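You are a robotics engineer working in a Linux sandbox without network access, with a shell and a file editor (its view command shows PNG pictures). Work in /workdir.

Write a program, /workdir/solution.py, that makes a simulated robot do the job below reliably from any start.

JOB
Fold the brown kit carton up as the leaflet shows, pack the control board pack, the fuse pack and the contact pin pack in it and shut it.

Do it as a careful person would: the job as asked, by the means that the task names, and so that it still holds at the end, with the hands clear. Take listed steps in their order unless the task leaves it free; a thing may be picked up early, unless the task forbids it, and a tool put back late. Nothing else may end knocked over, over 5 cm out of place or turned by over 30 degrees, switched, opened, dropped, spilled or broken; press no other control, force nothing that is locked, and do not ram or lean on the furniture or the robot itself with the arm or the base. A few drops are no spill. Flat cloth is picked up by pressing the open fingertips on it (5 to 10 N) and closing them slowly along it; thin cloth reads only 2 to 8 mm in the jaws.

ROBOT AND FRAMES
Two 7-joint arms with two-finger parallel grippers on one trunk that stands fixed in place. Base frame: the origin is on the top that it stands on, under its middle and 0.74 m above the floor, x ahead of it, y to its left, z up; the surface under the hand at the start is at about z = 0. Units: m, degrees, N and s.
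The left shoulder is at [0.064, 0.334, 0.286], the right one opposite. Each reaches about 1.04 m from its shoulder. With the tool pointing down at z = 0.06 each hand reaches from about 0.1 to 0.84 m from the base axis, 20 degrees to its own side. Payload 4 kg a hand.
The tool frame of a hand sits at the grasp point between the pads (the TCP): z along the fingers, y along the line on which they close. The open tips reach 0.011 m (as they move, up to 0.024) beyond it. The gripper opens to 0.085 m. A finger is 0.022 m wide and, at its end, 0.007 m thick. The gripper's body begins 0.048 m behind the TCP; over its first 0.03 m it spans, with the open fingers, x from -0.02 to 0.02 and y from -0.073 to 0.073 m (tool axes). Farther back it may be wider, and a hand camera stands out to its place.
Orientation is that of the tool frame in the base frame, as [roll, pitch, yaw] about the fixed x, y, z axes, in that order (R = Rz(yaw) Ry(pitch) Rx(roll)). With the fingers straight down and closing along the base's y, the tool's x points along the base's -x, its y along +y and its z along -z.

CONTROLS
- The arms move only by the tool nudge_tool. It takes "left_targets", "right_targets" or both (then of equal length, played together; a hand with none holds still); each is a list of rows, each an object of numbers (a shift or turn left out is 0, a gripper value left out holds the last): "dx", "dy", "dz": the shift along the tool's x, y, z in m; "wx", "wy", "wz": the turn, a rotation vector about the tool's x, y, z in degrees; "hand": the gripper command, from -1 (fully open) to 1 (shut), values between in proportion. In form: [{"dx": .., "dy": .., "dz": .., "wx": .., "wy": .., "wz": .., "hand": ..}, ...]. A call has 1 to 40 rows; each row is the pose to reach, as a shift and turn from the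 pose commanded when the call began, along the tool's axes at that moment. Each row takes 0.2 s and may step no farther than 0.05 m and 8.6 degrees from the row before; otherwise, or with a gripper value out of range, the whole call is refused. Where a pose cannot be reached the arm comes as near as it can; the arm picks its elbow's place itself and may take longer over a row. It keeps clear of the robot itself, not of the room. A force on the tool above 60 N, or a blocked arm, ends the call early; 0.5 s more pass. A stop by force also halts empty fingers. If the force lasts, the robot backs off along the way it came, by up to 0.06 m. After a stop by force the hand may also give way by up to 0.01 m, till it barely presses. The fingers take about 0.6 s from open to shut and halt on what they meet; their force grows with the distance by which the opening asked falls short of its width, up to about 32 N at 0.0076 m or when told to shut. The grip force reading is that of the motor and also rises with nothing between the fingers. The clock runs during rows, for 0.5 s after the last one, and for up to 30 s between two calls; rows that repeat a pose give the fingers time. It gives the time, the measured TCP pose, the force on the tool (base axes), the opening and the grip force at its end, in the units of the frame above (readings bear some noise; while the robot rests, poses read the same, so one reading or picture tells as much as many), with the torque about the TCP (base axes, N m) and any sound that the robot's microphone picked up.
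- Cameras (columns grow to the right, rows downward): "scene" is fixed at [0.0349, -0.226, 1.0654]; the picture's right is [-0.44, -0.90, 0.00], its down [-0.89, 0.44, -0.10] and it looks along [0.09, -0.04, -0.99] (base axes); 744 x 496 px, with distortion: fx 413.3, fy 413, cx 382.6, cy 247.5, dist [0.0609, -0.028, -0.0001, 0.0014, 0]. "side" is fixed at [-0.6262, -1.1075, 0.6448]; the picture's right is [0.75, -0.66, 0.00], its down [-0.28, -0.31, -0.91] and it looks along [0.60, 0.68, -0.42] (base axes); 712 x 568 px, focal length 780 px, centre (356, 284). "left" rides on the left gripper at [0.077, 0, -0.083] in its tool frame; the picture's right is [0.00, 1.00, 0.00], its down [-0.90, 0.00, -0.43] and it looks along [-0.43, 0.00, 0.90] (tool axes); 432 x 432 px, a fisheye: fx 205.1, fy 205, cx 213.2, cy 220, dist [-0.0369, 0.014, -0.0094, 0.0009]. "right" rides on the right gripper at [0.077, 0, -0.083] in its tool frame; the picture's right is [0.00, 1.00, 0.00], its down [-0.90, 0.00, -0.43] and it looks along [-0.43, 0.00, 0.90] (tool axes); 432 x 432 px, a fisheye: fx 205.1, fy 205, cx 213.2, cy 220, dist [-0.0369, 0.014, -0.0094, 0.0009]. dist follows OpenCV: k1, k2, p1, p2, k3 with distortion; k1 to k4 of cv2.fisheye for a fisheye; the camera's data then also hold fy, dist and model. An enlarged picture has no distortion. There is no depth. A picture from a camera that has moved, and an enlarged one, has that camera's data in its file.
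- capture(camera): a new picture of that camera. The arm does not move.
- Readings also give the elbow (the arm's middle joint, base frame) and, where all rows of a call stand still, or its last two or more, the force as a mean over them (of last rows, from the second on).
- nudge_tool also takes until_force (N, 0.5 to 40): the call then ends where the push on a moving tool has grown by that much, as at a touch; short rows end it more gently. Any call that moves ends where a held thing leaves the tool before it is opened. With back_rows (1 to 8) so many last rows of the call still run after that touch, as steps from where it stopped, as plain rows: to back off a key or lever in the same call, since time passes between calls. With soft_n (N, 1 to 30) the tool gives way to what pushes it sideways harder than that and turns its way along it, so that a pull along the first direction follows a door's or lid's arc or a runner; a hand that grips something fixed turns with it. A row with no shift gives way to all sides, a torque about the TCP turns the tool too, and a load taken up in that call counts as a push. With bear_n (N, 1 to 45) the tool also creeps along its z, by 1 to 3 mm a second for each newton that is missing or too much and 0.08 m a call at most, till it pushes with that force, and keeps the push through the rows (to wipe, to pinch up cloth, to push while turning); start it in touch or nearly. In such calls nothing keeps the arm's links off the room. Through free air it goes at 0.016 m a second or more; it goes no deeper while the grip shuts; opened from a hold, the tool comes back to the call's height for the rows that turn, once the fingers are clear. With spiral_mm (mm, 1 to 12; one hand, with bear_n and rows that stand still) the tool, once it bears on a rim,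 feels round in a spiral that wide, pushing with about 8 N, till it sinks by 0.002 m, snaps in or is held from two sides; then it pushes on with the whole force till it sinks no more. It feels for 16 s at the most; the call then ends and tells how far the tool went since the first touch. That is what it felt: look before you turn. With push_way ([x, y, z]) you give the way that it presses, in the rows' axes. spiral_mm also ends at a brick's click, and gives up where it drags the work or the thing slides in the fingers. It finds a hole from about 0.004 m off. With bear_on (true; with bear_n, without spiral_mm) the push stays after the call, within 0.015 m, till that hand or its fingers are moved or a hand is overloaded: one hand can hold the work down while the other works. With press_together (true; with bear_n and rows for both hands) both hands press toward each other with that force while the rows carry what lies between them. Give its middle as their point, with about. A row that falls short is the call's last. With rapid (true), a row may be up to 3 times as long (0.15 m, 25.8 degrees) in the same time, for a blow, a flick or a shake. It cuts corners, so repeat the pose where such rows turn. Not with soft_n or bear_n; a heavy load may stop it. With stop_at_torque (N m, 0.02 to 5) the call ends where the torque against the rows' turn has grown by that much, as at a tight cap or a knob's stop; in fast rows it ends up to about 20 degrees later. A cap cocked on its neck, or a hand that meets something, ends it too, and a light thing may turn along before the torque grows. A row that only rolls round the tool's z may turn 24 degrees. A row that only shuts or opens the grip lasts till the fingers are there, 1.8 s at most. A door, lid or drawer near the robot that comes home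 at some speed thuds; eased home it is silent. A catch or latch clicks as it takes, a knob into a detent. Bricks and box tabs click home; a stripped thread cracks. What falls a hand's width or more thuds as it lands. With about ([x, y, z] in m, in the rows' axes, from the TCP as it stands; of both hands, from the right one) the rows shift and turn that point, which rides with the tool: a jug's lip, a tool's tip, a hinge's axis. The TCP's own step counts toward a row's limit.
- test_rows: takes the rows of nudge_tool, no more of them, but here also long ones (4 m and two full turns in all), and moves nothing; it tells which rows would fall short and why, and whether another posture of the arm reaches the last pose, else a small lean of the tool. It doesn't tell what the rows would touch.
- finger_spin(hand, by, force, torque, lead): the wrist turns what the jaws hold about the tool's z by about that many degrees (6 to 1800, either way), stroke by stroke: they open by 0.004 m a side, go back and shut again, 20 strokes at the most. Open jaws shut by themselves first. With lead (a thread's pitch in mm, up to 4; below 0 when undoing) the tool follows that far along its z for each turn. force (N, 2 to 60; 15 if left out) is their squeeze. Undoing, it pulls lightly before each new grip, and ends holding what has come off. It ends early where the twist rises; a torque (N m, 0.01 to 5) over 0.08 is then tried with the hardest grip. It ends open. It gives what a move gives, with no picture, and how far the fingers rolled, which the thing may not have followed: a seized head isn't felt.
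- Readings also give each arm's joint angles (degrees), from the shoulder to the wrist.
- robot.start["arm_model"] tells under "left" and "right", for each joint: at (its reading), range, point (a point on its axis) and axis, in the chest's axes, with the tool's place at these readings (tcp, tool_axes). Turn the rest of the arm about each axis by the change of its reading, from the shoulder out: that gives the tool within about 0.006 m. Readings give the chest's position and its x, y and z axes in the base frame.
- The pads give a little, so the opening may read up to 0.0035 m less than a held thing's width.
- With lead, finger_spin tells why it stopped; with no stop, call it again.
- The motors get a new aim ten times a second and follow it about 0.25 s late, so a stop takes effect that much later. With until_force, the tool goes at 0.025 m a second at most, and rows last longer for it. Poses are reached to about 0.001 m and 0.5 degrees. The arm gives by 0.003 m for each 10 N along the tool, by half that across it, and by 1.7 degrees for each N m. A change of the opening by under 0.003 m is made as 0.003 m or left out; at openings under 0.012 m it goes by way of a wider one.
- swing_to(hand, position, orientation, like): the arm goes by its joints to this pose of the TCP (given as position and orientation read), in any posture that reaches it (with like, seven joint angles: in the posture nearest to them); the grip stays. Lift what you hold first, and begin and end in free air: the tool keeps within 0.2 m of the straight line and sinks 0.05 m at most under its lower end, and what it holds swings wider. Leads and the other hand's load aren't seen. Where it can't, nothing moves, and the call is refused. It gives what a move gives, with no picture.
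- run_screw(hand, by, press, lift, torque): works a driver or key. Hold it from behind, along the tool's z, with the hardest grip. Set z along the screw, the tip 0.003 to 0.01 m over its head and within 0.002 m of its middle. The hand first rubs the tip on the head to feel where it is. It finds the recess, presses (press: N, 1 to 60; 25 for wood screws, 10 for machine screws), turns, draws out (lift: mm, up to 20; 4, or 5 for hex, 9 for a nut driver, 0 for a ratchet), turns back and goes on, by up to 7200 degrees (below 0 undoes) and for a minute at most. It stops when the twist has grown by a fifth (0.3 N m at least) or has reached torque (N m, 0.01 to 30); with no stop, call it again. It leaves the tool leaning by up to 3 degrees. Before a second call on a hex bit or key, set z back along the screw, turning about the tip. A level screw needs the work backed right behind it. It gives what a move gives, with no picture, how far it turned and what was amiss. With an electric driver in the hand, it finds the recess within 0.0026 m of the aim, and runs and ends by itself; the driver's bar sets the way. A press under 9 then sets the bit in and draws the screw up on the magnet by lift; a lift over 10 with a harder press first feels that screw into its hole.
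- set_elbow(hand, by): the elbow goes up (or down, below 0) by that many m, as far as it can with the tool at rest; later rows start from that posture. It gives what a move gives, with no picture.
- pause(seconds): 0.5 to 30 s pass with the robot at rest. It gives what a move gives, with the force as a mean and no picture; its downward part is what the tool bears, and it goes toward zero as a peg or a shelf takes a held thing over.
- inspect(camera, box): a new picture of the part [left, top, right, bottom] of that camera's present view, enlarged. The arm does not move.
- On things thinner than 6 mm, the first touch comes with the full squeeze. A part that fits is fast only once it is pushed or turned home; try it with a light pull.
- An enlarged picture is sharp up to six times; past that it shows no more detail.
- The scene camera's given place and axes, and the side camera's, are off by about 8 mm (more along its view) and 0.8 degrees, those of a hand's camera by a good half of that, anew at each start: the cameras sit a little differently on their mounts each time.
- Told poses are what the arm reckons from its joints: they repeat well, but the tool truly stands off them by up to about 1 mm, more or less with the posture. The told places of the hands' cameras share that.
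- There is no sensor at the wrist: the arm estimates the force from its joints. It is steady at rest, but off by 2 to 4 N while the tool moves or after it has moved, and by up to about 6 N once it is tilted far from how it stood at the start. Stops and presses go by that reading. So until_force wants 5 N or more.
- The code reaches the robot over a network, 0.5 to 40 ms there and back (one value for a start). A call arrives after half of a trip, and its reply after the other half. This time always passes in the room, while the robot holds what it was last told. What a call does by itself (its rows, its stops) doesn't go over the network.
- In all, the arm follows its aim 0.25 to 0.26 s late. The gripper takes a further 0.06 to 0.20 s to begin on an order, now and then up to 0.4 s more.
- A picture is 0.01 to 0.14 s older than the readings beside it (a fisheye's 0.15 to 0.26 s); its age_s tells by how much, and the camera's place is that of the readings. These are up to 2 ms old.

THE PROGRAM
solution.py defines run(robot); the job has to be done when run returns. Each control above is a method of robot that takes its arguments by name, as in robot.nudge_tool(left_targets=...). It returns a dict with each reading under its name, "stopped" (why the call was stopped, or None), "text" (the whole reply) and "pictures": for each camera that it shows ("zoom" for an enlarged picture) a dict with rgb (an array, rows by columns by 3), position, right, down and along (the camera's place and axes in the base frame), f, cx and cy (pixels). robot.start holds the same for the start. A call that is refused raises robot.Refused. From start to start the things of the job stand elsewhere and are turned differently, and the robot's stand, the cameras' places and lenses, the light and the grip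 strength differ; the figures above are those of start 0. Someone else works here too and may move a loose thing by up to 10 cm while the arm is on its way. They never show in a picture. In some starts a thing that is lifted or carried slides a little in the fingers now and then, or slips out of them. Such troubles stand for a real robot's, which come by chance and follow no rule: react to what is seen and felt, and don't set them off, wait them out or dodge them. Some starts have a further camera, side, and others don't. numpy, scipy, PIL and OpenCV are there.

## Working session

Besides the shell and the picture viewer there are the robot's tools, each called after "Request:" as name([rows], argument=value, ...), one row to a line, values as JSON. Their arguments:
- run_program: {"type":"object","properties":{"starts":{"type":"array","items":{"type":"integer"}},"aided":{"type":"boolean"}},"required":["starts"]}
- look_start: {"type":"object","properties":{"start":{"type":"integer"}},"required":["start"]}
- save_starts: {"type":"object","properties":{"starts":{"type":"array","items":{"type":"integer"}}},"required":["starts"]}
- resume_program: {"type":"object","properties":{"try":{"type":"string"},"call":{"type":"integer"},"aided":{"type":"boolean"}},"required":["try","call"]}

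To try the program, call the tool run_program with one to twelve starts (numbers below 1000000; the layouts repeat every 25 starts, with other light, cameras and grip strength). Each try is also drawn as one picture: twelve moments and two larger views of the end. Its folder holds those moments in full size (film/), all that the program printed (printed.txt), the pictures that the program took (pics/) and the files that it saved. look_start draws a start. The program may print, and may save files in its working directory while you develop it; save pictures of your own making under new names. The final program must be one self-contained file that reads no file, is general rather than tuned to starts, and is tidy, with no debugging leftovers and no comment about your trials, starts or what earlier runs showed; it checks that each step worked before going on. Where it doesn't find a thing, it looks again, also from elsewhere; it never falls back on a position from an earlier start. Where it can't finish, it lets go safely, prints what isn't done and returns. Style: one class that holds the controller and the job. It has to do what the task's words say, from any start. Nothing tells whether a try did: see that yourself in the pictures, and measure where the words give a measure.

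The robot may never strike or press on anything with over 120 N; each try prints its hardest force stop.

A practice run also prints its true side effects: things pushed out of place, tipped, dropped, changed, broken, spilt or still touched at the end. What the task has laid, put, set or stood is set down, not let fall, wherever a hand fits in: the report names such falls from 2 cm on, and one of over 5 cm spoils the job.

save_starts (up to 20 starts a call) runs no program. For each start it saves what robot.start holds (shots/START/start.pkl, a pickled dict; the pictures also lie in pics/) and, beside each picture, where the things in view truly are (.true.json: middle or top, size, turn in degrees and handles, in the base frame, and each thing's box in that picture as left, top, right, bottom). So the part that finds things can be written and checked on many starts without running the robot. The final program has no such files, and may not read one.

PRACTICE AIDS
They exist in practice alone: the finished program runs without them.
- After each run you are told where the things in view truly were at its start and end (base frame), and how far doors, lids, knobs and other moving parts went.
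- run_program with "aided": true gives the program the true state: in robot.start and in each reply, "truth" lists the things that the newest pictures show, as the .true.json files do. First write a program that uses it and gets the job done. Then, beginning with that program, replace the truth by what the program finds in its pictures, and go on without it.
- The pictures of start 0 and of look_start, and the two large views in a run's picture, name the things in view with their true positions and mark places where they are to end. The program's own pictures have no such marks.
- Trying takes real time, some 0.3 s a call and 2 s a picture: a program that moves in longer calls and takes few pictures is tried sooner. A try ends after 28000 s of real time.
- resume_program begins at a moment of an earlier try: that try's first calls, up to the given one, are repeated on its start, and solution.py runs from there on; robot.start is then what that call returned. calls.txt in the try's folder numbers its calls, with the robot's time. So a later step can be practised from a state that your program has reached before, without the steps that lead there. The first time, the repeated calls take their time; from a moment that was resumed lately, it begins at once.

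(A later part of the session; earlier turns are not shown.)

```bash
cd /workdir/dev; cat p1_motion.py
```

```text
class CartonPacker:
    def __init__(self, robot):
        self.robot = robot
        self.state = robot.start
        self.sounds = []
        self.aim = {hand: self.measured(hand) for hand in HANDS}
        self.arms = {hand: self.read_arm(hand) for hand in HANDS}
        self.mounts = self.mount_balls()
        self.random = np.random.default_rng(0)
        self.pinning = None          # (hand, spot on the blank) while a hand pins the carton down
        self.setbacks = 0            # how often the present fold has not taken; each time a good grip counts for more
        self.carrying = None         # the hand that holds a pack
        self.carton = frame(np.eye(3), CARD / 2 * UP)    # from the blank's (u, v, up) to the base frame
        self.planned = self.carton   # where the carton was when the present moves were planned
        self.angles = dict.fromkeys(PANELS, 0.0)         # crease angles in degrees
        self.leaflet = self.leaflet_home = on_table(9, 9, 0)     # the pose of the leaflet's foot, now and at the start
        self.clutter = np.zeros((0, 3))                  # points on other things that lie around
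        self.packs = {}              # the pose of each loose pack that has been found
        self.packed = {}             # the pose, in the carton, of each pack that is in its place
        self.casts = {}              # each camera's colour cast
        self.camera_errors = {camera: np.zeros(6) for camera in ("scene", *HANDS)}
        self.wall = (UP, 9.0)        # the way to the room's wall, and how far off it is
        self.inland = self.open = np.zeros(MAP.shape[:2])   # how far a place is from the table's edge, and from things
        self.update_obstacles()

    # ------------------------------------------------------------------ readings and plain moves

    def note(self, reply):
        self.state = reply
        self.sounds += [line for line in reply["text"].splitlines() if "click" in line]
        return reply

    def measured(self, hand):
        axes = Rotation.from_euler("xyz", self.state[hand + "_orientation"], degrees=True).as_matrix()
        return Step(frame(axes, self.state[hand + "_position"]), min(WIDE, self.state[hand + "_grip_width"]))

    def joints(self, hand):
        return np.radians(self.state[hand + "_joint angles"])

    def lag(self, hand):
        """How far the tool stands off its aim, which tells what pushes on it."""
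        return self.measured(hand).pose[:3, 3] - self.aim[hand].pose[:3, 3]

    def play(self, paths, pace=0.02, **options):
        """Moves the hands through their steps, `pace` m a row at most. Tells whether all were reached."""
        rows = {}
        for hand, steps in paths.items():
            rows[hand] = [row for a, b in zip([self.aim[hand], *steps], steps) for row in steps_between(a, b, pace)]
        first, count = 0, max(map(len, rows.values()))
        while first < count:
            batch = {hand: [steps[min(k, len(steps) - 1)] for k in range(first, min(count, first + 40))]
                     for hand, steps in rows.items()}
            targets = {hand + "_targets": [self.row(hand, step) for step in steps] for hand, steps in batch.items()}
            reply = self.note(self.robot.nudge_tool(**targets, **options))
            short = bool(reply["stopped"]) or "out of reach" in reply["text"]
            for hand, steps in batch.items():
                self.aim[hand] = Step(self.measured(hand).pose, steps[-1].width) if short else steps[-1]
            card_slid = re.search(r"stopped in row (\d+).*held thing left", reply["text"])
            if card_slid and not self.carrying:
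                done = first + int(card_slid[1])
                for hand, steps in rows.items():
                    self.aim[hand] = Step(self.aim[hand].pose, steps[min(done, len(steps)) - 1].width)
                return done >= count or self.play({hand: steps[min(done, len(steps) - 1):] for hand, steps in rows.items()}, pace, **options)
            if short:
                return False
            first += 40
        return True

    def row(self, hand, step):
        change = np.linalg.inv(self.aim[hand].pose) @ step.pose
        spin = Rotation.from_matrix(change[:3, :3]).as_rotvec(degrees=True)
        values = (*change[:3, 3], *spin, np.clip(1 - 2 * step.width / WIDE, -1, 1))
        return dict(zip(("dx", "dy", "dz", "wx", "wy", "wz", "hand"), map(float, values)))

    def grip(self, hand, width):
        step = Step(self.aim[hand].pose, width)
        self.note(self.robot.nudge_tool(**{hand + "_targets": [self.row(hand, step)]}))
        self.aim[hand] = step

    def swing(self, hand, joints):
        pose = self.forward(hand, joints)[0]
        try:
            reply = self.note(self.robot.swing_to(
                hand=hand, position=pose[:3, 3].tolist(), like=np.degrees(joints).tolist(),
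                orientation=Rotation.from_matrix(pose[:3, :3]).as_euler("xyz", degrees=True).tolist()))
        except self.robot.Refused:
            return False
        self.aim[hand] = Step(self.measured(hand).pose if reply["stopped"] else pose, self.aim[hand].width)
        return not reply["stopped"] and np.abs(self.joints(hand) - joints).max() < 0.25

    # ------------------------------------------------------------------ kinematics

    def read_arm(self, hand):
        model, chest = self.robot.start["arm_model"][hand], np.array(self.robot.start["chest position"])
        axes = unit(model["axis"])
        cross = np.array([np.cross(axis, -np.eye(3)) for axis in axes])
        low, high = np.radians(model["range"]).T
        return dict(at=np.radians(model["at"]), low=low, high=high, axes=axes, cross=cross, cross2=cross @ cross,
                    points=np.array(model["point"]) + chest,
                    tool=frame(np.array(model["tool_axes"]).T, np.array(model["tcp"]) + chest))

    def forward(self, hand, joints):
        """The tool's pose, and a point and the axis of each joint, for any array of postures."""
        arm = self.arms[hand]
        change = (joints - arm["at"])[..., None, None]
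        turns = np.eye(3) + np.sin(change) * arm["cross"] + (1 - np.cos(change)) * arm["cross2"]
        shape = joints.shape[:-1]
        axes, shift = np.broadcast_to(np.eye(3), shape + (3, 3)), np.zeros(shape + (3,))
        points, ways = [], []
        for k in range(7):
            points.append(axes @ arm["points"][k] + shift)
            ways.append(axes @ arm["axes"][k])
            axes = axes @ turns[..., k, :, :]
            shift = points[-1] - axes @ arm["points"][k]
        pose = np.zeros(shape + (4, 4))
        pose[..., :3, :] = axes @ arm["tool"][:3]
        pose[..., :3, 3] += shift
        pose[..., 3, 3] = 1
        return pose, np.stack(points, -2), np.stack(ways, -2)

    def inverse(self, hand, joints, goals, rounds):
        """Damped least squares from these postures to these poses: the postures, and what each still misses."""
        arm = self.arms[hand]
        for k in range(rounds + 1):
            pose, points, ways = self.forward(hand, joints)
            spin = np.cross(pose[:, :3, :3], goals[:, :3, :3], axis=1).sum(2) / 2
            miss = np.concatenate([goals[:, :3, 3] - pose[:, :3, 3], 0.3 * spin], axis=1)
            if k == rounds:
                return joints, np.linalg.norm(miss, axis=1)
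            effect = np.concatenate([np.cross(ways, pose[:, None, :3, 3] - points), 0.3 * ways], axis=2)
            change = (effect @ np.linalg.solve(effect.transpose(0, 2, 1) @ effect + 1e-4 * np.eye(6), miss[..., None]))[..., 0]
            change *= np.minimum(1, 0.5 / (np.abs(change).max(axis=1, keepdims=True) + 1e-9))
            joints = np.clip(joints + change, arm["low"], arm["high"])

    def first_guesses(self, hand, poses):
        """For each pose a few elbow-up postures that nearly reach it, worked out for an arm without offsets."""
        def about(axis, angles):
            return Rotation.from_rotvec(angles.reshape(-1, 1) * np.eye(3)[axis]).as_matrix().reshape(*angles.shape, 3, 3)

        upright, points, ways = self.forward(hand, np.zeros(7))
        upper, fore, tool = np.diff([*points[[1, 3, 5], 2], upright[2, 3]])
        signs = np.sign(ways.sum(1))
        target = (poses[:, :3, 3] - tool * poses[:, :3, 2] - (*points[0, :2], points[1, 2]))[:, None]
        elbow = np.arccos(np.clip(((target ** 2).sum(-1) - upper ** 2 - fore ** 2) / (2 * upper * fore), -1, 1))
        elbow, swivel = np.broadcast_arrays(elbow, np.radians([-44, -20, 0, 20, 44]))
        x, y, z = fore * np.sin(elbow) * np.cos(swivel), fore * np.sin(elbow) * np.sin(swivel), upper + fore * np.cos(elbow)
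        slope = np.arccos(np.clip(target[..., 2] / np.hypot(x, z), -1, 1))
        base = np.arctan2(target[..., 1], target[..., 0]) - np.arctan2(y, np.hypot(x, z) * np.sin(slope))
        shoulder = slope - np.arctan2(x, z)
        forearm = about(2, base) @ about(1, shoulder) @ about(2, swivel) @ about(1, elbow)
        rest = np.swapaxes(forearm, -1, -2) @ (poses[:, :3, :3] @ upright[:3, :3].T)[:, None]
        twist = np.arctan(rest[..., 1, 2] / (rest[..., 0, 2] + 1e-9))
        rest = about(2, -twist) @ rest
        joints = np.stack([base, shoulder, swivel, elbow, twist, np.arctan2(rest[..., 0, 2], rest[..., 2, 2]),
                           np.arctan2(rest[..., 1, 0], rest[..., 1, 1])], -1)
        return signs * ((joints + np.pi) % (2 * np.pi) - np.pi)

    # ------------------------------------------------------------------ clearance

    def mount_balls(self):
        """The robot's fixed parts as balls (x, y, z, radius): the camera mast and the feet of the arms."""
        mast = [(0, 0, 0.02, 0.05), (0, 0, 0.045, 0.048), (-0.17, 0, 0.8, 0.11)]
        mast += [(x, 0, 0.095, 0.027) for x in (-0.07, -0.04, 0, 0.025, 0.047)]
        mast += [(-0.26 * (z - 0.1), 0, z, 0.024) for z in np.arange(0.12, 0.75, 0.035)]
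        feet = [(*self.arms[hand]["points"][0, :2], z, 0.066 if z < 0.2 else 0.08) for hand in HANDS for z in np.arange(0.02, 0.31, 0.04)]
        return np.array(mast + feet)

    def carton_points(self, pose=None, without=(), angles=None):
        pose = self.carton if pose is None else pose
        return np.concatenate([apply(pose @ panel_pose(name, angles or self.angles), SURFACES[name])
                               for name in PANELS if name not in without] + [np.zeros((0, 3))])

    def pack_points(self, name):
        pose = self.packs[name] if name in self.packs else self.carton @ self.packed[name]
        return apply(pose, fill(rectangle(*PACKS[name].size), 0.012))

    def update_obstacles(self, without=()):
        nowhere, things = [(9, 9, 9)], [self.pack_points(name) for name in (*self.packs, *self.packed) if name not in without]
        things += [apply(self.leaflet, LEAFLET_POINTS)] * ("leaflet" not in without)
        self.fixed = cKDTree(np.concatenate([nowhere, self.clutter, *things]))
        card = self.carton_points(without=without)
        self.card = cKDTree(np.concatenate([nowhere, card[card[:, 2] > 0.008]]))

    def balls(self, hand, joints, width):
        """Middles of the balls that enclose the arm, for any array of postures."""
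        pose, points, _ = self.forward(hand, joints)
        on_arm = np.stack([(1 - k) * points[..., a, :] + k * points[..., b, :] for a, b, k in ARM_BALLS], -2)
        return np.concatenate([hand_balls(pose, width, self.carrying == hand), on_arm], -2)

    def balls_now(self, hand):
        return self.balls(hand, self.joints(hand), self.aim[hand].width)

    def clearance(self, balls, slack=None, touching=True):
        """Least gap to the room, the carton and the robot's fixed parts.

        With a slack the fingers may touch the table, and unless told otherwise the carton;
        the rest of the hand may then come so much nearer to both.
        """
        flat = balls.reshape(-1, 3)
        shape = balls.shape[:-1]
        card = self.card.query(flat, distance_upper_bound=0.085)[0].reshape(shape) - RADII
        table = balls[..., 2] - RADII
        if slack is not None:
            table[..., FINGER_BALLS] = 1
        if slack and touching:
            card[..., FINGER_BALLS] = 1
        card = np.minimum(card, table) + (slack or 0)
        fixed = np.minimum(self.fixed.query(flat, distance_upper_bound=0.085)[0], self.wall[1] - flat @ self.wall[0]).reshape(shape) - RADII
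        near = flat[:, 0] < 0.21
        square = (flat[near] ** 2).sum(1)[:, None] + (self.mounts[:, :3] ** 2).sum(1) - 2 * flat[near] @ self.mounts[:, :3].T
        mounts = np.full(len(flat), 0.09)
        mounts[near] = (np.sqrt(np.abs(square)) - self.mounts[:, 3]).min(1)
        mounts = mounts.reshape(shape) - RADII
        mounts[..., len(HAND_BALLS)] = 1
        return np.minimum(np.minimum(card, fixed), mounts).min(-1)

    @staticmethod
    def gap(balls, others):
        """Least gap between an arm in any array of postures and all the `others`, which are the other arm's balls."""
        others = np.reshape(others, (-1, len(RADII), 3))
        low, high = balls.reshape(-1, 3).min(0) - 0.2, balls.reshape(-1, 3).max(0) + 0.2
        keep = np.ones(others.shape[:2], bool)
        keep[1:] = (np.diff(np.floor(others / 0.012), axis=0) != 0).any(-1)
        keep &= ((others > low) & (others < high)).all(-1)
        radii, others = np.broadcast_to(KEEP_OFF, keep.shape)[keep].astype(np.float32), others[keep].astype(np.float32)
        flat = balls.reshape(-1, 3).astype(np.float32)
        square = flat @ (-2 * others.T)
        square += (others ** 2).sum(-1)
        square += (flat ** 2).sum(-1)[:, None] + np.float32(1e-6)
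        nearest = (np.sqrt(square, out=square) - radii).min(-1, initial=0.2)
        return (nearest.reshape(balls.shape[:-1]) - KEEP_OFF).min(-1)

    # ------------------------------------------------------------------ planning

    def plans(self, moves, slack=0.012, touching=True, samples=12):
        """Those of the moves that an arm can follow, with a posture for each, the best first."""
        found = []
        for hand in HANDS:
            own = [move for move in moves if move.hand == hand]
            if not own:
                continue
            arm, count = self.arms[hand], min(samples, max(len(move.steps) for move in own))
            picks = [key_steps(move.steps, count) for move in own]
            poses = np.array([[step.pose for step in steps] for steps in picks])
            widths = np.array([[step.width for step in steps] for steps in picks])
            guesses = self.first_guesses(hand, poses[:, 0])
            which = np.repeat(np.arange(len(own)), guesses.shape[1])
            track = guesses.reshape(-1, 1, 7)
            good = ((track > arm["low"]) & (track < arm["high"])).all((1, 2))
            track, which = track[good], which[good]
            for k in range(count):
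                if not len(which):
                    break
                joints, miss = self.inverse(hand, track[:, -1], poses[which, k], 4 if k else 3)
                room = np.minimum(joints - arm["low"], arm["high"] - joints).min(1)
                good = (miss < 0.002) & (room > np.radians(3))
                track, which = np.concatenate([track, joints[:, None]], axis=1)[good], which[good]
            if not len(which):
                continue
            track = track[:, 1:]
            balls = self.balls(hand, track, widths[which])
            free = self.clearance(balls, slack, touching).min(1)
            room = np.degrees(np.minimum(track - arm["low"], arm["high"] - track).min((1, 2)))
            cost = (np.array([own[k].cost for k in which]) + 2 * np.clip(1 - room / 15, 0, 1) ** 2
                    + 3 * np.clip(1 - free / 0.03, 0, 1) ** 2 + 0.15 * np.abs(np.diff(track, axis=1)).max(2).sum(1)
                    + 0.1 * np.abs(track[:, 0] - self.joints(hand)).max(1)
                    + 0.3 * np.abs(track[:, :, 2]).max(1) ** 2 + 0.2 * np.abs(track[:, :, 4]).max(1) ** 2)
            kept = {}
            for k in np.argsort(cost):
                alike = kept.setdefault(which[k], [])
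                if free[k] > 0.003 and len(alike) < 3 and all(np.abs(track[k, 0] - other).max() > 0.3 for other in alike):
                    alike.append(track[k, 0])
                    found.append(Plan(own[which[k]], track[k], balls[k], cost[k]))
        return sorted(found, key=lambda plan: plan.cost)

    def lone_plans(self, moves, slack=0.012):
        """Plans for one hand, which leave the other arm room to stand upright."""
        upright = {hand: self.balls(hand, np.zeros(7), 0.0) for hand in HANDS}
        return [plan for plan in self.plans(moves, slack) if self.gap(plan.balls, upright[OTHER[plan.move.hand]]).min() > 0.02]

    def best_beside(self, plans, hand, others, limit=np.inf):
        """The best of this hand's plans while the other arm takes these postures: (cost, plan)."""
        plans, best = [plan for plan in plans if plan.move.hand == hand], (limit, None)
        for first in range(0, len(plans), 60):
            batch = plans[first:first + 60]
            if batch[0].cost >= best[0]:
                break
            balls = np.array([plan.balls for plan in batch])
            gap = self.gap(balls, others).min(1)
            costs = np.where(gap > 0.012, 3 * np.clip(1 - gap / 0.05, 0, 1) ** 2, np.inf) + [plan.cost for plan in batch]
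            if costs.min() < best[0]:
                best = (costs.min(), batch[int(costs.argmin())])
        return best

    def best_pair(self, firsts, seconds):
        """The best two plans that the two arms can carry out side by side: (cost, first, second)."""
        best = (np.inf, None, None)
        for hand in HANDS:
            for first in [plan for plan in firsts if plan.move.hand == hand][:16]:
                cost, second = self.best_beside(seconds, OTHER[hand], first.balls, best[0] - first.cost)
                if second:
                    best = (cost + first.cost, first, second)
        return best

    def route(self, hand, goal, width, direct, ceiling=None):
        """Postures to swing through to the goal, clear of everything; None if there are none.

        Given a ceiling, the load stays under it, and over places from which it could be picked up again.
        """
        arm, start, others = self.arms[hand], self.joints(hand), self.balls_now(OTHER[hand])

        def free(joints):
            balls = self.balls(hand, joints, width)
            gaps, load = [self.clearance(balls), self.gap(balls, others) - 0.01], balls[..., LOAD_BALLS, :].mean(-2)
            if ceiling:
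                gaps += [self.inland[cells(load)] - 0.005, self.open[cells(load)] - 0.005, ceiling - load[..., 2]]
            return np.stack(gaps, -1)

        def least(joints, end, at_end):
            way = np.abs(joints - end).max(-1, keepdims=True)
            return np.minimum(at_end + 0.3 * way, np.maximum(at_end, 0) + 0.04 * way)

        def clear(a, b):
            joints = a[..., None, :] + np.linspace(0, 1, 17)[:, None] * (b - a)[..., None, :]
            need = np.minimum(0.025, np.minimum(least(joints, start, at_start), least(joints, goal, at_goal)))
            return (free(joints) > need).all((-2, -1))

        at_start, at_goal = free(np.array([start, goal])) - 0.004
        if at_goal[1] < -0.004:
            return None
        if direct and clear(start, goal):
            return [goal]
        trees = [[start]], [[goal]]          # the ways found so far from either end
        between, bias = np.linspace(start, goal, 60), np.array([0, 0.5, 0, 0.3, 0, 0, 0]) * (not ceiling)
        if ceiling:
            between[::3, 1:6], between[1::3, 1:6] = np.radians([(25, 0, 135, 0, 38), (12, 0, 130, 0, 55)])      # the arm drawn in
        for spread in (0.08, 0.15, 0.3) * 5 if ceiling else (0.15, 0.3, 0.5) * 4:
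            seeds = [self.random.choice([way[-1] for way in ways], 40) for ways in trees] + [between]
            vias = np.concatenate(seeds) + spread * (self.random.normal(size=(140, 7)) - bias)
            vias = np.clip(vias, arm["low"] + 0.1, arm["high"] - 0.1)
            vias, links = vias[free(vias).min(-1) > 0.02], []
            for ways in trees if len(vias) else ():
                ends = np.array([way[-1] for way in ways])
                nearest = np.linalg.norm(vias[:, None] - ends, axis=-1).argmin(1)
                links.append({k: [*ways[nearest[k]], vias[k]] for k in np.flatnonzero(clear(ends[nearest], vias))})
                ways += links[-1].values()
            whole = [way[:-1] + links[1][k][::-1] for k, way in links[0].items() if k in links[1]] if links else []
            if whole:
                way = min(whole, key=lambda way: np.abs(np.diff(way, axis=0)).max(1).sum())
                for k in range(len(way) - 2, 0 if direct else 1, -1):
                    way = way[:k] + way[k + int(clear(way[k - 1], way[k + 1])):]
                return way[1:]
        return None

    def travel(self, hand, goal, width=None):
        """Brings the arm to a posture through free air. Tells whether it got there."""
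        width = self.aim[hand].width if width is None else width
        for attempt in range(3):
            if np.abs(goal - self.joints(hand)).max() < 0.02:
                break
            find = partial(self.route, hand, goal, max(width, self.aim[hand].width) if width else 0.0, not attempt)
            route = self.carrying == hand and (find(ceiling=0.2) or find(ceiling=0.32)) or find()
            if route is None:
                return False
            if not width and self.aim[hand].width:
                self.grip(hand, 0.0)
            if all(self.swing_in_parts(hand, joints) for joints in route):
                break
        else:
            return False
        if abs(width - self.aim[hand].width) > 1e-4:
            self.grip(hand, width)
        return True

    def swing_in_parts(self, hand, goal):
        """Short swings keep to the straight way between the postures."""
        start = self.joints(hand)
        parts = int(np.abs((goal - start) * (1, 1, 1, 1, 0.5, 0.7, 0.2)).max() / 0.7) + 1
        return all(self.swing(hand, joints) for joints in np.linspace(start, goal, parts + 1)[1:])

    def park(self, hand, *others):
        """Takes the arm up and out to its own side, clear of the other arm's coming postures."""
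        postures = np.radians([(bearing, shoulder, 0, elbow, 0, 180 - shoulder - elbow, 0)
                               for bearing in (-10, -35, -60, -90, 15) for shoulder, elbow in ((10, 85), (0, 80))])
        postures[:, 6] = self.joints(hand)[6]
        balls = self.balls(hand, postures, self.aim[hand].width)
        room = np.minimum(self.clearance(balls), self.gap(balls, [self.balls_now(OTHER[hand]), *(one for more in others for one in more)]) - 0.05)
        order = np.argsort(np.abs(postures - self.joints(hand)).max(1) + 50 * np.clip(0.03 - room, 0, None))
        return any(self.travel(hand, postures[k]) for k in order[:4])

    def make_way(self, plan):
        """Moves the other arm aside if it stands where this plan's arm has to work."""
        other = OTHER[plan.move.hand]
        if self.gap(plan.balls, self.balls_now(other)).min() < 0.05:
            self.park(other, plan.balls)

    def take_up(self, *plans):
        """Brings each plan's arm to its first posture, moving an arm that is in the way aside."""
        def arrive(plan):
            return self.travel(plan.move.hand, plan.joints[0], plan.move.steps[0].width)

        if all(arrive(plan) for plan in plans) or all(arrive(plan) for plan in plans[::-1]):
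            return
        for plan in plans:
            other = OTHER[plan.move.hand]
            if (not self.pinning or self.pinning[0] != other) and self.park(other, plan.balls[:1]):
                if arrive(plan) and all(arrive(rest) for rest in plans):
                    return
        raise Stuck("an arm finds no free way to its work")
```

```bash
cd /workdir/dev; cat p2_vision.py
```

```text
    # ------------------------------------------------------------------ pictures

    def view_of(self, camera, picture):
        """Sorts a picture's pixels by colour, once the camera's cast, which the table shows, is taken out."""
        red, green, blue = cv2.split(cv2.GaussianBlur(picture["rgb"].astype(np.float32), (0, 0), 0.6) + 4)
        reddish, bluish = np.log(red / green), np.log(blue / green)
        table = (reddish < -0.17) & (np.abs(bluish) < 0.2) & (green > 45)
        if table.sum() > 3000:
            table &= reddish < np.sort(reddish[table])[1500] + 0.17
            self.casts[camera] = (np.median(reddish[table]) + 0.38, np.median(bluish[table]) - 0.02, np.median(green[table]))
        to_red, to_blue, light = self.casts.get(camera, (0.0, 0.0, 115.0))
        reddish, bluish = reddish - to_red, bluish - to_blue
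        kinds = np.select(
            [green < 0.22 * light, (reddish > 0.14) & (bluish > -0.06), (reddish < -0.25) & (bluish < -0.17),
             (reddish < -0.12) & (bluish > 0.19), reddish < np.where(green > 0.4 * light, -0.2, -0.3),
             ((reddish > 0.06) | (red > 245)) & (bluish < -0.19) & (bluish > -1.1),
             (np.abs(reddish) < 0.12) & (np.abs(bluish) < 0.16) & (green > 1.1 * light)],
            [UNKNOWN, PINK, GREEN, BLUE, TABLE, BROWN, WHITE], UNKNOWN).astype(np.uint8)
        pose = frame(np.column_stack([picture[axis] for axis in ("right", "down", "along")]), picture["position"])
        lens = {key: picture[key] for key in ("f", "fy", "cx", "cy", "dist", "model") if key in picture}
        view = View(camera, pose, lens, picture["rgb"].astype(np.float32), kinds)
        balls = np.concatenate([self.mounts, *(np.column_stack([self.balls_now(hand), RADII]) for hand in HANDS)])
        offsets, robot = balls[:, :3] - pose[:3, 3], np.zeros_like(kinds)
        for pixel, depth, radius in zip(self.pixels(view, balls[:, :3]), offsets @ pose[:3, 2], balls[:, 3]):
            if depth > 0.12:
                cv2.circle(robot, np.clip(pixel, -2000, 2000).astype(int), int(lens["f"] * (radius + 0.02) / depth), 1, -1)
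        kinds[(kinds == WHITE) & (robot > 0)] = BY_ARM
        return view

    def look(self, *cameras):
        """Pictures are older than the readings, so the arms first come to rest."""
        self.note(self.robot.pause(seconds=0.5))
        return [self.view_of(camera, self.robot.capture(camera=camera)["pictures"][camera]) for camera in cameras]

    def pixels(self, view, points, error=None):
        """Where points show in a view, given how far its camera sits off its told pose."""
        error = self.camera_errors[view.camera] if error is None else error
        axes = view.pose[:3, :3] @ Rotation.from_rotvec(error[3:]).as_matrix()
        local = (points - apply(view.pose, error[:3])) @ axes
        lens, k = view.lens, view.lens.get("dist", (0,) * 5)
        if lens.get("model") == "fisheye":
            radius = np.hypot(local[..., :1], local[..., 1:2]) + 1e-9
            angle = np.arctan2(radius, local[..., 2:])
            flat = local[..., :2] / radius * angle * np.polyval([*k[::-1], 1], np.minimum(angle, 1.15) ** 2)
        else:
            flat = local[..., :2] / np.maximum(local[..., 2:], 0.01)
            square = np.minimum((flat ** 2).sum(-1, keepdims=True), 1.5)
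            skew = np.array([k[3], k[2]])
            flat = flat * (np.polyval([k[4], k[1], k[0], 1], square) + 2 * (flat @ skew)[..., None]) + square * skew
        return flat * (lens["f"], lens.get("fy", lens["f"])) + (lens["cx"], lens["cy"])

    def kinds_at(self, view, points):
        return sample(view.kinds, self.pixels(view, points))

    def search(self, views, probes, seeds, yaws, pitch):
        """Places a thing on the table. A probe is some of its points and what each kind of pixel counts there.

        Starts at the seeds, `pitch` apart, with all the yaws. Gives the best pose and its score per point and view.
        """
        points = np.concatenate([probe for probe, _ in probes])
        gains = np.array([[gain.get(kind, 0) for kind in KINDS] for probe, gain in probes for _ in probe], np.float32)
        tries = np.array([(x, y, yaw) for (x, y) in seeds[:, :2] for yaw in yaws])
        steps = np.array(list(product((0, -1, 1), repeat=3))) * (pitch, pitch, yaws[1] - yaws[0])
        for finer in range(6):
            stride = 1 + int(len(tries) * len(points) // 600000)
            some, angles = np.arange(0, len(points), stride), np.radians(tries[:, 2:])
            x, y, z = points[some].T
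            placed = np.stack(np.broadcast_arrays(tries[:, :1] + np.cos(angles) * x - np.sin(angles) * y,
                                                  tries[:, 1:2] + np.sin(angles) * x + np.cos(angles) * y, z), -1)
            scores = np.mean([gains[some, self.kinds_at(view, placed)].mean(1) for view in views], axis=0)
            best = tries[np.argsort(-scores)[:6 if finer else 20]]
            tries = (best[:, None] + steps / 2 ** (finer + 1)).reshape(-1, 3)
        return on_table(*best[0]), scores.max()

    def seeds(self, views, kind, height, pitch, least=0.02):
        """Places on the table, `pitch` apart, round which at least this share of a view is of the kind."""
        stride = int(round(pitch / CELL))
        seen = np.max([self.kinds_at(view, MAP + height * UP) == kind for view in views], axis=0)
        share = cv2.blur(seen.astype(np.float32), (4 * stride + 1,) * 2)
        return MAP[::stride, ::stride][share[::stride, ::stride] > least]

    # ------------------------------------------------------------------ finding things

    def find_carton(self, views, turned=180):
        """Looks all over the table for the carton, as it is folded now and turned by so much at most. Tells whether it is in view."""
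        upright, angles = frame(self.carton[:3, :3], CARD / 2 * UP), self.angles
        probes = [(self.carton_points(upright)[::3], {BROWN: 1, TABLE: -1.5})]
        seeds, found = self.seeds(views, BROWN, 0.02, 0.02, 0.15), [(15, self.carton)]
        for first in range(-turned, turned, 60) if len(seeds) else ():
            self.carton = self.search(views, probes, seeds, np.arange(first, first + 60, 10), 0.02)[0] @ upright
            agreeing = self.fit(views, (0.02, 0.01, 0.005), {})
            self.angles = angles
            found.append((agreeing / (1 + 10 * self.mismatch(views)), self.carton))
        best = max(found, key=lambda pair: pair[0])
        self.carton = best[1]
        return best is not found[0]

    def find_pack(self, name, views):
        """Looks for a white label in a border of the pack's colour. Tells whether it is in view."""
        kind, (length, width, height) = PACKS[name][:2]
        ground = {TABLE: -1, BROWN: -1}
        probes = [(border(rectangle(length - 0.004, width - 0.004, height), 0.003), {kind: 1.5, **ground}),
                  (border(rectangle(0.74 * length, 0.72 * width, height), 0.003), {WHITE: 1, BY_ARM: 1, kind: 0.3, **ground}),
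                  (border(rectangle(length + 0.005, width + 0.005, height), 0.004), {TABLE: 0.5, BROWN: 0.5, WHITE: -0.5})]
        best = (None, 0.45, None)
        for view in views:
            seeds = self.seeds([view], kind, height, 0.01, 0.04)
            if len(seeds):
                found = self.search([view], probes, seeds, np.arange(0, 180, 20), 0.01)
                best = max(best, (*found, view), key=lambda entry: entry[1])
        pose, _, view = best
        if pose is None:
            return False
        pose[2, 3] = CARD * self.in_carton(pose)
        pose = self.centre_on_label(view, pose, length, width, height)
        self.packs[name] = shifted(pose, 0, 0, 180 * (abs(turn_between(self.packs.get(name, pose), pose)) > 90))
        return True

    def in_carton(self, pose):
        return (np.abs(apply(np.linalg.inv(self.carton), pose[:3, 3])[:2]) < (0.09, 0.075)).all()

    def centre_on_label(self, view, pose, length, width, height):
        """Shifts a pack's pose to where its label stands out most from its border."""
        rings = [border(rectangle(0.88 * length + more, 0.84 * width + more, height), 0.002) for more in (-0.003, 0.003)]
        for pitch in (0.003, 0.0012, 0.0005):
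            poses = [shifted(pose, pitch * x, pitch * y, 800 * pitch * yaw) for x, y, yaw in product(range(-3, 4), range(-3, 4), (0, -1, 1))]
            label, rim = (sample(view.colours, self.pixels(view, np.array([apply(one, ring) for one in poses]))).min(-1).mean(1) for ring in rings)
            pose = poses[(label - rim).argmax()] if (label - rim).max() > 12 else pose
        return pose

    def seek_pack(self, name):
        """Looks for a pack from above, then with the arms out of the way, then from near by all over the table."""
        found = self.find_pack(name, self.look("scene")) or self.find_pack(name, self.look_from_afar())
        for y, x in product((0, 0.3, -0.3, 0.55, -0.55), (0.25, 0.0)):
            found = found or self.find_pack(name, self.look_from(HANDS, np.array([x, y, 0]), range(0, 360, 45), 0.25))
        if not found:
            raise Stuck(f"the {name} is not to be seen")
        self.update_obstacles()

    def find_leaflet(self, views, seeds, yaw):
        """The leaflet is white with brown drawings. Gives its pose, near one of the seeds and this yaw, and a score."""
        views = [view._replace(kinds=view.kinds * ~cv2.dilate(self.cover(view, self.carton, self.angles)[0], None, iterations=4).astype(bool))
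                 for view in views]

        def probes(margin):
            inner, outer = (LEAFLET + way * margin * np.sign(LEAFLET.mean(0) - LEAFLET) * (0.5, 1, 1) for way in (1, -1))
            outer[:2] = LEAFLET[:2] + margin * np.array([(-1, -1, 0), (-1, 1, 0)])
            return [(fill(LEAFLET, 0.05), {WHITE: 0.6, BROWN: 2, TABLE: -2}), (border(outer, 0.02), {TABLE: 2, WHITE: -1}),
                    (border(inner, 0.02), {WHITE: 1, BY_ARM: 0.5, BROWN: -1, TABLE: -2})]

        pose, score = self.search(views, probes(0.012), seeds, yaw + np.arange(-40, 41, 10), 0.03)
        return self.search(views, probes(0.003), pose[None, :3, 3], turn_between(np.eye(4), pose) + np.array([-4, 0, 4]), 0.016)[0], score

    def track_leaflet(self, last):
        """Looks for the leaflet between where it should be and where it was last seen."""
        front = apply(self.leaflet, (-0.05, 0, 0))
        views = self.look_from(HANDS, front, range(0, 360, 45), 0.33) + self.look("scene")
        seeds = np.array([apply(pose, (x, y, 0)) for pose in poses_between(self.leaflet, last, 5) for x, y in product((-0.03, 0, 0.03), repeat=2)])
        self.leaflet = self.find_leaflet(views, seeds, turn_between(np.eye(4), self.leaflet))[0]
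        self.update_obstacles()

    def map_table(self, views):
        """Finds the table, the leaflet on it, which faces the carton, and the wall behind that.

        Where the table is not seen bare and nothing known lies on it, it is taken to bear something low.
        """
        bare = np.zeros(MAP.shape[:2], bool)
        for view in views:
            near = np.linalg.norm(MAP[..., :2] - view.pose[:2, 3], axis=-1) < 2.2 * view.pose[2, 3]
            bare |= (distance_in(distance_in(near & (self.kinds_at(view, MAP) == TABLE)) < 0.012) < 0.012)
        corners = np.round(cv2.boxPoints(cv2.minAreaRect(np.argwhere(bare)[:, ::-1].astype(np.float32)))).astype(np.int32)
        self.inland = distance_in(cv2.fillConvexPoly(np.zeros(bare.shape, np.uint8), corners, 1))

        places, scenes = MAP[::6, ::6][self.inland[::6, ::6] > 0.02], [view for view in views if view.camera == "scene"]
        sides = [(places[(way * (places - self.carton[:3, 3])[:, 0] > 0.08) & (self.inland[cells(places + (0.12 * way, 0, 0))] > 0)], 90 - 90 * way)
                 for way in (1, -1)]
        rough = max((self.find_leaflet(scenes, *side) for side in sides if len(side[0])), key=lambda found: found[1])[0]
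        self.leaflet = self.leaflet_home = self.find_leaflet(views, rough[None, :3, 3], turn_between(np.eye(4), rough))[0]
        corners, base = MAP[0, 0] + CELL * np.pad(corners[:, ::-1], ((0, 0), (0, 1))), apply(self.leaflet, LEAFLET_BASE)
        back = max(unit(corners - np.roll(corners, 1, axis=0)), key=lambda way: way @ self.leaflet[:3, 0])
        self.wall = (back, (np.concatenate([corners, base]) @ back).max())

        known = distance_to(np.concatenate([self.carton_points(), base, *(self.pack_points(name) for name in self.packs)])) < 0.025
        taken = distance_in(distance_in(~bare & ~known & (self.inland > 0.01)) < 0.012) < 0.012
        self.open = np.minimum(distance_in(~taken), distance_to(base))
        self.clutter = MAP[::2, ::2][(taken & (MAP[..., 0] > 0.14))[::2, ::2]] + 0.02 * UP
        self.update_obstacles()

    # ------------------------------------------------------------------ following the carton

    def cover(self, view, pose, angles):
        """The pixels that the carton covers in a view; and there the outlines of each panel's two faces."""
        faces = np.array([-UP, UP])[:, None] * CARD / 2
        points = np.concatenate([apply(pose @ panel_pose(name, angles), outline + faces) for name, outline in OUTLINES.items()], axis=1)
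        outlines = np.split(self.pixels(view, points), np.cumsum([len(outline) for outline in OUTLINES.values()])[:-1], axis=1)
        covered = np.zeros(view.kinds.shape, np.uint8)
        for face in (face for both in outlines for face in both):
            cv2.fillPoly(covered, [np.round(16 * np.clip(face, -2000, 2000)).astype(np.int32)], 1, shift=4)
        return covered, outlines

    def mismatch(self, views, angles=None):
        """Table seen where the carton should be and card that sticks out beyond it, as a share of the card seen on it."""
        right = wrong = 0.0
        for view in views:
            covered = self.cover(view, self.carton, angles or self.angles)[0]
            count, patches = cv2.connectedComponents((view.kinds == BROWN).astype(np.uint8))
            on_carton = np.bincount(patches[covered > 0], minlength=count)
            on_carton[0] = 0
            beside = cv2.dilate(covered, None, iterations=25) > cv2.dilate(covered, None, iterations=2)
            table = cv2.erode(covered & (view.kinds == TABLE), None)
            weight = 1 / (covered.sum() + 3000)
            right += weight * on_carton.sum()
            wrong += weight * (table.sum() + (on_carton[patches[beside]] > 20).sum())
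        return (wrong + 0.001) / (right + 0.001)

    def edges(self, view, pose, angles, reach):
        """Pairs points of the carton's silhouette with the nearest change from card to background within `reach` m.

        For each: its panel's number, its place in the blank, the way outward in the picture and the pixel of the change.
        """
        covered, outlines = self.cover(view, pose, angles)
        runs = np.concatenate([np.roll(both[0], -1, axis=0) - np.roll(both[0], 1, axis=0) for both in outlines])
        straight = np.concatenate([np.linalg.norm(np.diff(unit(np.diff([np.roll(outline, k, axis=0) for k in (-1, 0, 1)], axis=0)), axis=0)[0],
                                                  axis=1) < 0.05 for outline in OUTLINES.values()])
        usable = np.tile(straight & (np.linalg.norm(runs, axis=1) > 1.5), 2)
        normal = unit(np.concatenate([runs, -runs])[usable, ::-1] * (1, -1))
        panel = np.tile(np.repeat(np.arange(len(outlines)), [both.shape[1] for both in outlines]), 2)[usable]
        place = np.tile(np.concatenate(list(OUTLINES.values())), (2, 1))[usable]
        lower, upper = np.tile(np.concatenate(outlines, axis=1), (1, 2, 1))[:, usable]
        face = np.sign(((upper - lower) * normal).sum(1))[:, None]
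        pixel, place = np.where(face > 0, upper, lower), place + face * CARD / 2 * UP
        outer = ~sample(covered, pixel[:, None] + np.array([1.6, 3, 5])[:, None] * normal[:, None]).any(1)
        if not outer.any():
            return panel[:0], place[:0], normal[:0], pixel[:0]
        panel, place, normal, pixel = panel[outer], place[outer], normal[outer], pixel[outer]
        along = np.arange(-36, 36.1, 0.5)
        kinds = sample(view.kinds, pixel[:, None] + along[:, None] * normal[:, None])
        card, ground = kinds == BROWN, (kinds == TABLE) | (kinds == WHITE)
        scale = view.lens["f"] / np.linalg.norm(apply(pose, place * (1, 0.5, 1)) - view.pose[:3, 3], axis=1)
        good = (card & np.roll(card, 4, axis=1) & ~np.roll(card, -1, axis=1) & np.roll(ground, -6, axis=1) & np.roll(ground, -9, axis=1)
                & (np.abs(along) < np.clip(reach * scale + 1, 2, 29)[:, None]))
        found = good.any(1)
        panel, place, normal = panel[found], place[found], normal[found]
        pixel = pixel[found] + (along[np.where(good[found], np.abs(along), np.inf).argmin(1), None] + 0.5) * normal
        for _ in range(2 * found.any()):
            colours = sample(view.colours, pixel[:, None] + np.linspace(-3, 3, 13)[:, None] * normal[:, None])
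            inside, outside = unit(colours[:, :2].mean(1) + 1), colours[:, -2:].mean(1)
            apart_from_card = outside - inside * (outside * inside).sum(1, keepdims=True)
            share = np.einsum("nkc,nc->nk", colours[:, 2:-2], apart_from_card) / ((apart_from_card ** 2).sum(1, keepdims=True) + 1)
            pixel = pixel + 4.5 * np.clip(0.5 - share.mean(1, keepdims=True), -0.4, 0.4) * normal
        return panel, place, normal, pixel

    def fit(self, views, reaches, doubts, calibrate=False):
        """Adjusts the carton's pose and angles, and if asked the cameras' errors, to the edges in these views.

        `doubts` tells by how many degrees an angle may be off. Gives how many edge points agree.
        """
        cameras = list(self.camera_errors) if calibrate else []
        spread = np.r_[0.02, 0.02, 6, [doubts.get(name, 2.5 if abs(self.angles.get(name, 0)) > 5 else 0.5) for name in PANELS],
                       [0.005, 0.005, 0.007, 0.011, 0.011, 0.011] * len(cameras)]

        def unpack(values):
            values = values * spread
            angles = {name: self.angles.get(name, 0) + change for name, change in zip(PANELS, values[3:])}
            errors = {camera: self.camera_errors[camera] + change for camera, change in zip(cameras, values[3 + len(PANELS):].reshape(-1, 6))}
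            return shifted(self.carton, *values[:3]), angles, errors

        def misses(values):
            pose, angles, errors = unpack(values)
            poses = np.array([pose @ panel_pose(name, angles) for name in PANELS])
            return np.concatenate([((self.pixels(view, np.einsum("nij,nj->ni", poses[panel, :3, :3], place) + poses[panel, :3, 3],
                                                 errors.get(view.camera)) - pixel) * normal).sum(1)
                                   for view, (panel, place, normal, pixel) in zip(views, pairs)])

        values, told = np.zeros(len(spread)), dict(self.camera_errors)
        for reach in reaches:
            pose, angles, errors = unpack(values)
            self.camera_errors = {**told, **errors}
            pairs = [self.edges(view, pose, angles, reach) for view in views]
            self.camera_errors = told
            miss = misses(values)
            effect = np.column_stack([(misses(values + 0.01 * step) - miss) / 0.01 for step in np.eye(len(values))])
            change = np.zeros(len(values))
            for _ in range(8):
                weight = 0.25 / (1 + ((miss + effect @ change) / max(0.7, 200 * reach)) ** 2)
                change = -np.linalg.solve(effect.T @ (weight[:, None] * effect) + np.eye(len(values)), effect.T @ (weight * miss) + values)
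            values = values + change
        agreeing = int((np.abs(misses(values)) < 1.5).sum())
        self.carton, self.angles, errors = unpack(values)
        self.camera_errors = {**told, **errors}
        return agreeing

    def align(self, views, pose, angles):
        """Fits the carton's pose to the views, from this guess and with these angles. Gives the mismatch, the pose and the angles."""
        self.carton = pose
        for _ in range(4):
            last, self.angles = self.carton, angles
            self.fit(views, (0.02, 0.012), {})
            if apart(self.carton, last) < 0.003:
                break
        self.angles = angles
        return self.mismatch(views), self.carton, angles

    def guess_lid(self, views):
        """Back wall and lid may have sprung to any angles, and in a picture the one can make up for the other."""
        before = self.carton
        mismatch, pose, angles = self.align(views, before, self.angles)
        sprung = [{**angles, "back": back, "lid": lid, "flap": 55} for back, lid in product(range(-1, 90, 8), range(-28, 80, 8))]
        guesses = [(0.6 * mismatch, pose, angles)]
        for start in (before, pose):
            self.carton = start
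            guesses.append(self.align(views, start, min(sprung, key=partial(self.mismatch, views))))
        _, self.carton, self.angles = min(guesses, key=lambda guess: guess[0])

    def follow(self, views, folded):
        """Brings the carton's pose up to date, with the creases that were just folded. Tells whether the views bear it out."""
        before = (self.carton, self.angles)
        angles = self.align(views, *before)[2]
        for name in folded:
            def doubt(angle):
                return self.mismatch(views, {**angles, name: angle}) + abs(angle - angles[name]) / 9000

            self.angles = {**self.angles, name: min([angles[name], *range(-32, max(0, int(angles[name])) + 5, 6)], key=doubt)}
        agreeing = self.fit(views, (0.012, 0.006, 0.003, 0.002), dict.fromkeys(folded, 7))
        but_one = [self.mismatch(views[:k] + views[k + 1:]) for k in range(len(views)) if len(views) > 2]
        if agreeing > 25 and (self.mismatch(views) < 0.04 or min(but_one, default=1) < 0.008):
            return True
        self.carton, self.angles = before
        return False

    def track(self, folded=()):
        """Looks where the carton is now; if the hands' cameras do not show that, with more and from farther away.

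        How far an open lid stands up can only be seen from afar.
        """
        expected, views = self.angles, self.look(*HANDS)
        seen = self.follow(views, folded)
        if not seen:
            views += self.look("scene")
            seen = self.follow(views, folded) or self.find_carton(views, 60) and self.follow(views, folded)
        if not seen or "lid" in folded and self.angles["lid"] < 80:
            self.angles, views = expected, self.look_from_afar()
            if not seen and not self.find_carton(views, 60):
                raise Stuck("the carton is not to be seen")
            if "lid" in folded:
                self.guess_lid(views)
            if not self.follow(views, folded) and not self.follow(views, [name for name in PANELS if self.angles.get(name, 0) > 5]):
                raise Stuck("the carton does not look as it should")
        self.update_obstacles()

    # ------------------------------------------------------------------ the first look

    def clear_view(self):
        """Takes both arms out to their sides."""
        self.unpin()
        for hand in HANDS:
            self.park(hand, np.tile([0.3, 0.0, 0.5], (1, len(RADII), 1)))

    def look_from_afar(self):
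        self.clear_view()
        return self.look(*self.camera_errors)

    def look_from(self, hands, target, yaws, height):
        """Takes a hand's camera to where it looks at the target, and gives what it sees."""
        moves = []
        for hand, yaw, lean, x, y in product(hands, yaws, (0, 18, -18), (-0.06, 0, 0.06, 0.14), (-0.1, 0, 0.1)):
            closing = turn(UP, yaw)[:, 1]
            step = Step(frame(tool_axes(closing, lean * np.cross(closing, UP)), (target[0] + x, target[1] + y, height)), self.aim[hand].width)
            eye, way = apply(step.pose, (0.077, 0, -0.083)), step.pose[:3, :3] @ (-0.2, 0, 1)
            moves.append(Move(hand, [step], (np.linalg.norm(eye - way * eye[2] / way[2] - target) / 0.1) ** 2, None))
        for plan in self.lone_plans(moves, -0.015)[:2]:
            self.make_way(plan)
            if self.travel(plan.move.hand, plan.joints[0]):
                return self.look(plan.move.hand)
        return []

    def calibrate(self):
        """The flat blank, seen from all round, tells how each camera sits. Gives the views; none if the blank was moved."""
        scene = self.look("scene")
        if not self.find_carton(scene):
            return []
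        by_scene, close = self.carton, []
        for hand in HANDS:
            for yaw, height in ((0, 0.13), (90, 0.2), (180, 0.13), (270, 0.2)):
                close += self.look_from([hand], self.at(0, 0.04), (yaw, yaw - 25, yaw + 25), height)
        self.clear_view()
        scene += self.look("scene")
        self.fit(scene[1:], (0.02, 0.008, 0.004), {})
        if np.abs(self.carton - by_scene)[:3, 3].max() > 0.004 or self.mismatch(scene) > 0.15 or not self.find_carton(close):
            return []
        self.camera_errors["scene"] = self.camera_errors["scene"] + np.r_[(self.carton - by_scene)[:3, 3] @ scene[0].pose[:3, :3], 0, 0, 0]
        self.fit(scene + close, (0.015, 0.008, 0.004, 0.003, 0.002), {}, calibrate=True)
        self.angles = dict.fromkeys(PANELS, 0.0)
        return scene + close if self.mismatch(close) < 0.04 else []

    def survey(self):
        views = [self.view_of("scene", self.robot.start["pictures"]["scene"])]
        self.find_carton(views)
        self.map_table(views)
        self.play({hand: [moved(self.aim[hand], 0.05 * UP)] for hand in HANDS})
        self.clear_view()
        views += self.look("scene")
        self.find_carton(views[1:])
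        self.map_table(views)
        for _ in range(3):
            more = self.calibrate()
            if more:
                if self.across[0] < 0:
                    self.carton = self.carton @ np.diag([-1, 1, 1, 1])
                for hand, y in zip(HANDS, (0.4, -0.5)):
                    more += self.look_from([hand], np.array([0.3, y, 0]), range(0, 360, 45), 0.36)
                for name in PACKS:
                    self.find_pack(name, views + more)
                return self.map_table(views + more)
        raise Stuck("the flat carton is not to be seen")
```

```bash
cd /workdir; cat runs/080*/log.txt | cut -c1-200 | head -70; cat dev/lg.sh; cat dev/stats.py | head -40
```

```text
#1 t741 c2 == rim l -0.2 -0.1 v c1.7 pin 0.00,0.15 0.0 0.0 v c2.2
#19 t775 c3 BADVISION moved6 [0.242 0.075] 1 err [ 0.7 -0.8] 0.1 {'near back ear': (85, 1)} 
#26 t781 c4 BADVISION track [0.242 0.075] 1 err [ 0.4 -1. ] 0.3 {'near back ear': (85, 1)} 
w [  -1.1 -131.3   42.3] lag [-0.4  0.1 -0.7] F [-2. -1.  3.] pin [ 0.5 -0.5 13.7] at [-0.4 -1. ] [50, 7, 67]
w [ -0.4 -56.2  55.6] lag [0.2 1.3 1.5] F [-1. -1.  4.] pin [ 0.5 -0.5 13.7] at [-0.4 -1. ] [91, 13, 91]
w [  0.7 -48.5  16. ] lag [1.2 4.8 2.6] F [-0.  6.  9.] pin [ 0.5 -0.6 13.7] at [-0.4 -1. ] [90, 33, 126]
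w [  2.1 -60.4   9.1] lag [ 1.6  7.9 13.1] F [-4. 11. 37.] pin [ 1.5 -4.1 13.9] at [ 0.4 -5. ] [90, 70, 105]
w [  2.1 -62.8   7.2] lag [ 1.8 11.1  7.3] F [-4. 17. 18.] pin [ 1.5 -4.2 13.9] at [ 0.4 -5. ] [90, 70, 108]
w [  2.6 -63.2   6.5] lag [ 2.1 10.9 16.6] F [-4. 15. 44.] pin [ 1.5 -4.3 13.9] at [ 0.6 -5. ] [90, 70, 109]
w [  2.7 -63.4   6.3] lag [ 2.2 10.8 18.4] F [-5. 15. 50.] pin [ 1.5 -4.4 13.9] at [ 0.7 -5.4] [90, 70, 109]
w [  3.2 -61.    6.8] lag [ 2.6 13.9  7. ] F [-2. 22. 16.] pin [ 2.  -6.2 13.8] at [ 1.  -3.1] [90, 70, 108]
w [  3.6 -61.6   6.5] lag [ 2.8 13.6 16.6] F [-4. 21. 43.] pin [ 2.1 -6.5 13.8] at [ 1.  -3.4] [90, 70, 108]
w [  3.7 -61.7   6.4] lag [ 3.  13.5 18.5] F [-3. 18. 50.] pin [ 2.1 -6.6 13.8] at [ 1.  -3.6] [90, 70, 109]
w [  3.2 -62.1   6.9] lag [ 2.6 14.7  7.1] F [-6. 25. 17.] pin [ 3.1 -9.3 13.9] at [ 0.6 -3.9] [90, 70, 108]
w [  3.5 -62.5   6.6] lag [ 2.8 14.6 16.7] F [-5. 21. 44.] pin [ 3.2 -9.4 13.9] at [ 0.6 -3.9] [90, 70, 109]
w [  3.4 -62.5   7. ] lag [ 2.8 17.3  7.2] F [-5. 28. 17.] pin [  4.5 -13.   14. ] at [ 0.6 -4.2] [90, 70, 109]
  #84 pause ['heard: click, click']
w [  3.5 -63.6   5.4] lag [ 2.9 16.6 15.5] F [-6. 26. 42.] pin [  4.5 -13.3  14. ] at [ 0.9 -4.4] [89, 80, 100]
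w [ -0.  -69.   62.3] lag [-0.1  0.   0.3] F [-0.  1.  2.] pin [  4.3 -10.   14.1] at [ 0.1 -1.8] [89, 80, 99]
w [  1.7 -64.2  46.8] lag [ 1.5  4.7 11.9] F [-4.  7. 34.] pin [ 4.3 -9.9 14.1] at [ 0.1 -1.5] [89, 89, 92]
w [  0.1 -69.3  99.6] lag [ 0.1 -0.4 -0.4] F [-1.  1.  1.] pin [ 4.3 -9.9 14.1] at [ 0.2 -1.5] [89, 90, 90]
#99 t838 c5 BADVISION track [0.246 0.086] 1 err [ 1.2 -0.7] 0.1 {'front': (90, 89), 'rim': (85, 90), 'inner': (95, 90), 'near back ear': (85, 1)} 
#100 t838 c5 END
#!/bin/bash
# lg.sh RUN : only what is unusual
W=${W:-170} /workdir/dev/logs.sh $1 "REFUSED|   w | == | track .*err|aside|packed|station|heard: click|${2:-xxxx}"
import glob,re,sys,collections
S=collections.defaultdict(list)
for f in sorted(sum((glob.glob('/workdir/runs/%s_start*/log.txt'%r) for r in sys.argv[1:]),[])):
    L=open(f).read().split('\n'); idx=[k for k,l in enumerate(L) if ' == ' in l]+[len(L)]
    for a,b in zip(idx,idx[1:]):
        m=re.search(r'== (.*?) ([lr]) (\S+) (\S+) ([uv]) ',L[a]); name=m[1]; u,v=float(m[3]),float(m[4])
        if 'near' in name: u=-u
        if 'ear' in name.split()[-1] and 'front' in name: v=-v
        body=L[a+1:b]; res=next((l for l in body if "'%s': ("%name in l and re.search(r' (track|moved\d+) ',l)),None)
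        tr=any('TROUBLE' in l for l in body)
        if res is None and not tr and name not in('lid',): continue
        ang=re.search(r"'%s': \((-?\d+), (-?\d+)"%name,res)[2] if res else '?'
        mv=re.search(r'moved(\d+)',res or '')
        key=(re.sub('(near|far) ','',name),'%.1f %.1f %s'%(u+0.0+0,v+0,m[5]))
        S[(key[0],key[1].replace('-0.0','0.0'))].append(ang+('T' if tr else '')+('m'+mv[1] if mv else ''))
for k in sorted(S): print(k[0].ljust(10),k[1].ljust(12),' '.join(S[k]))
```

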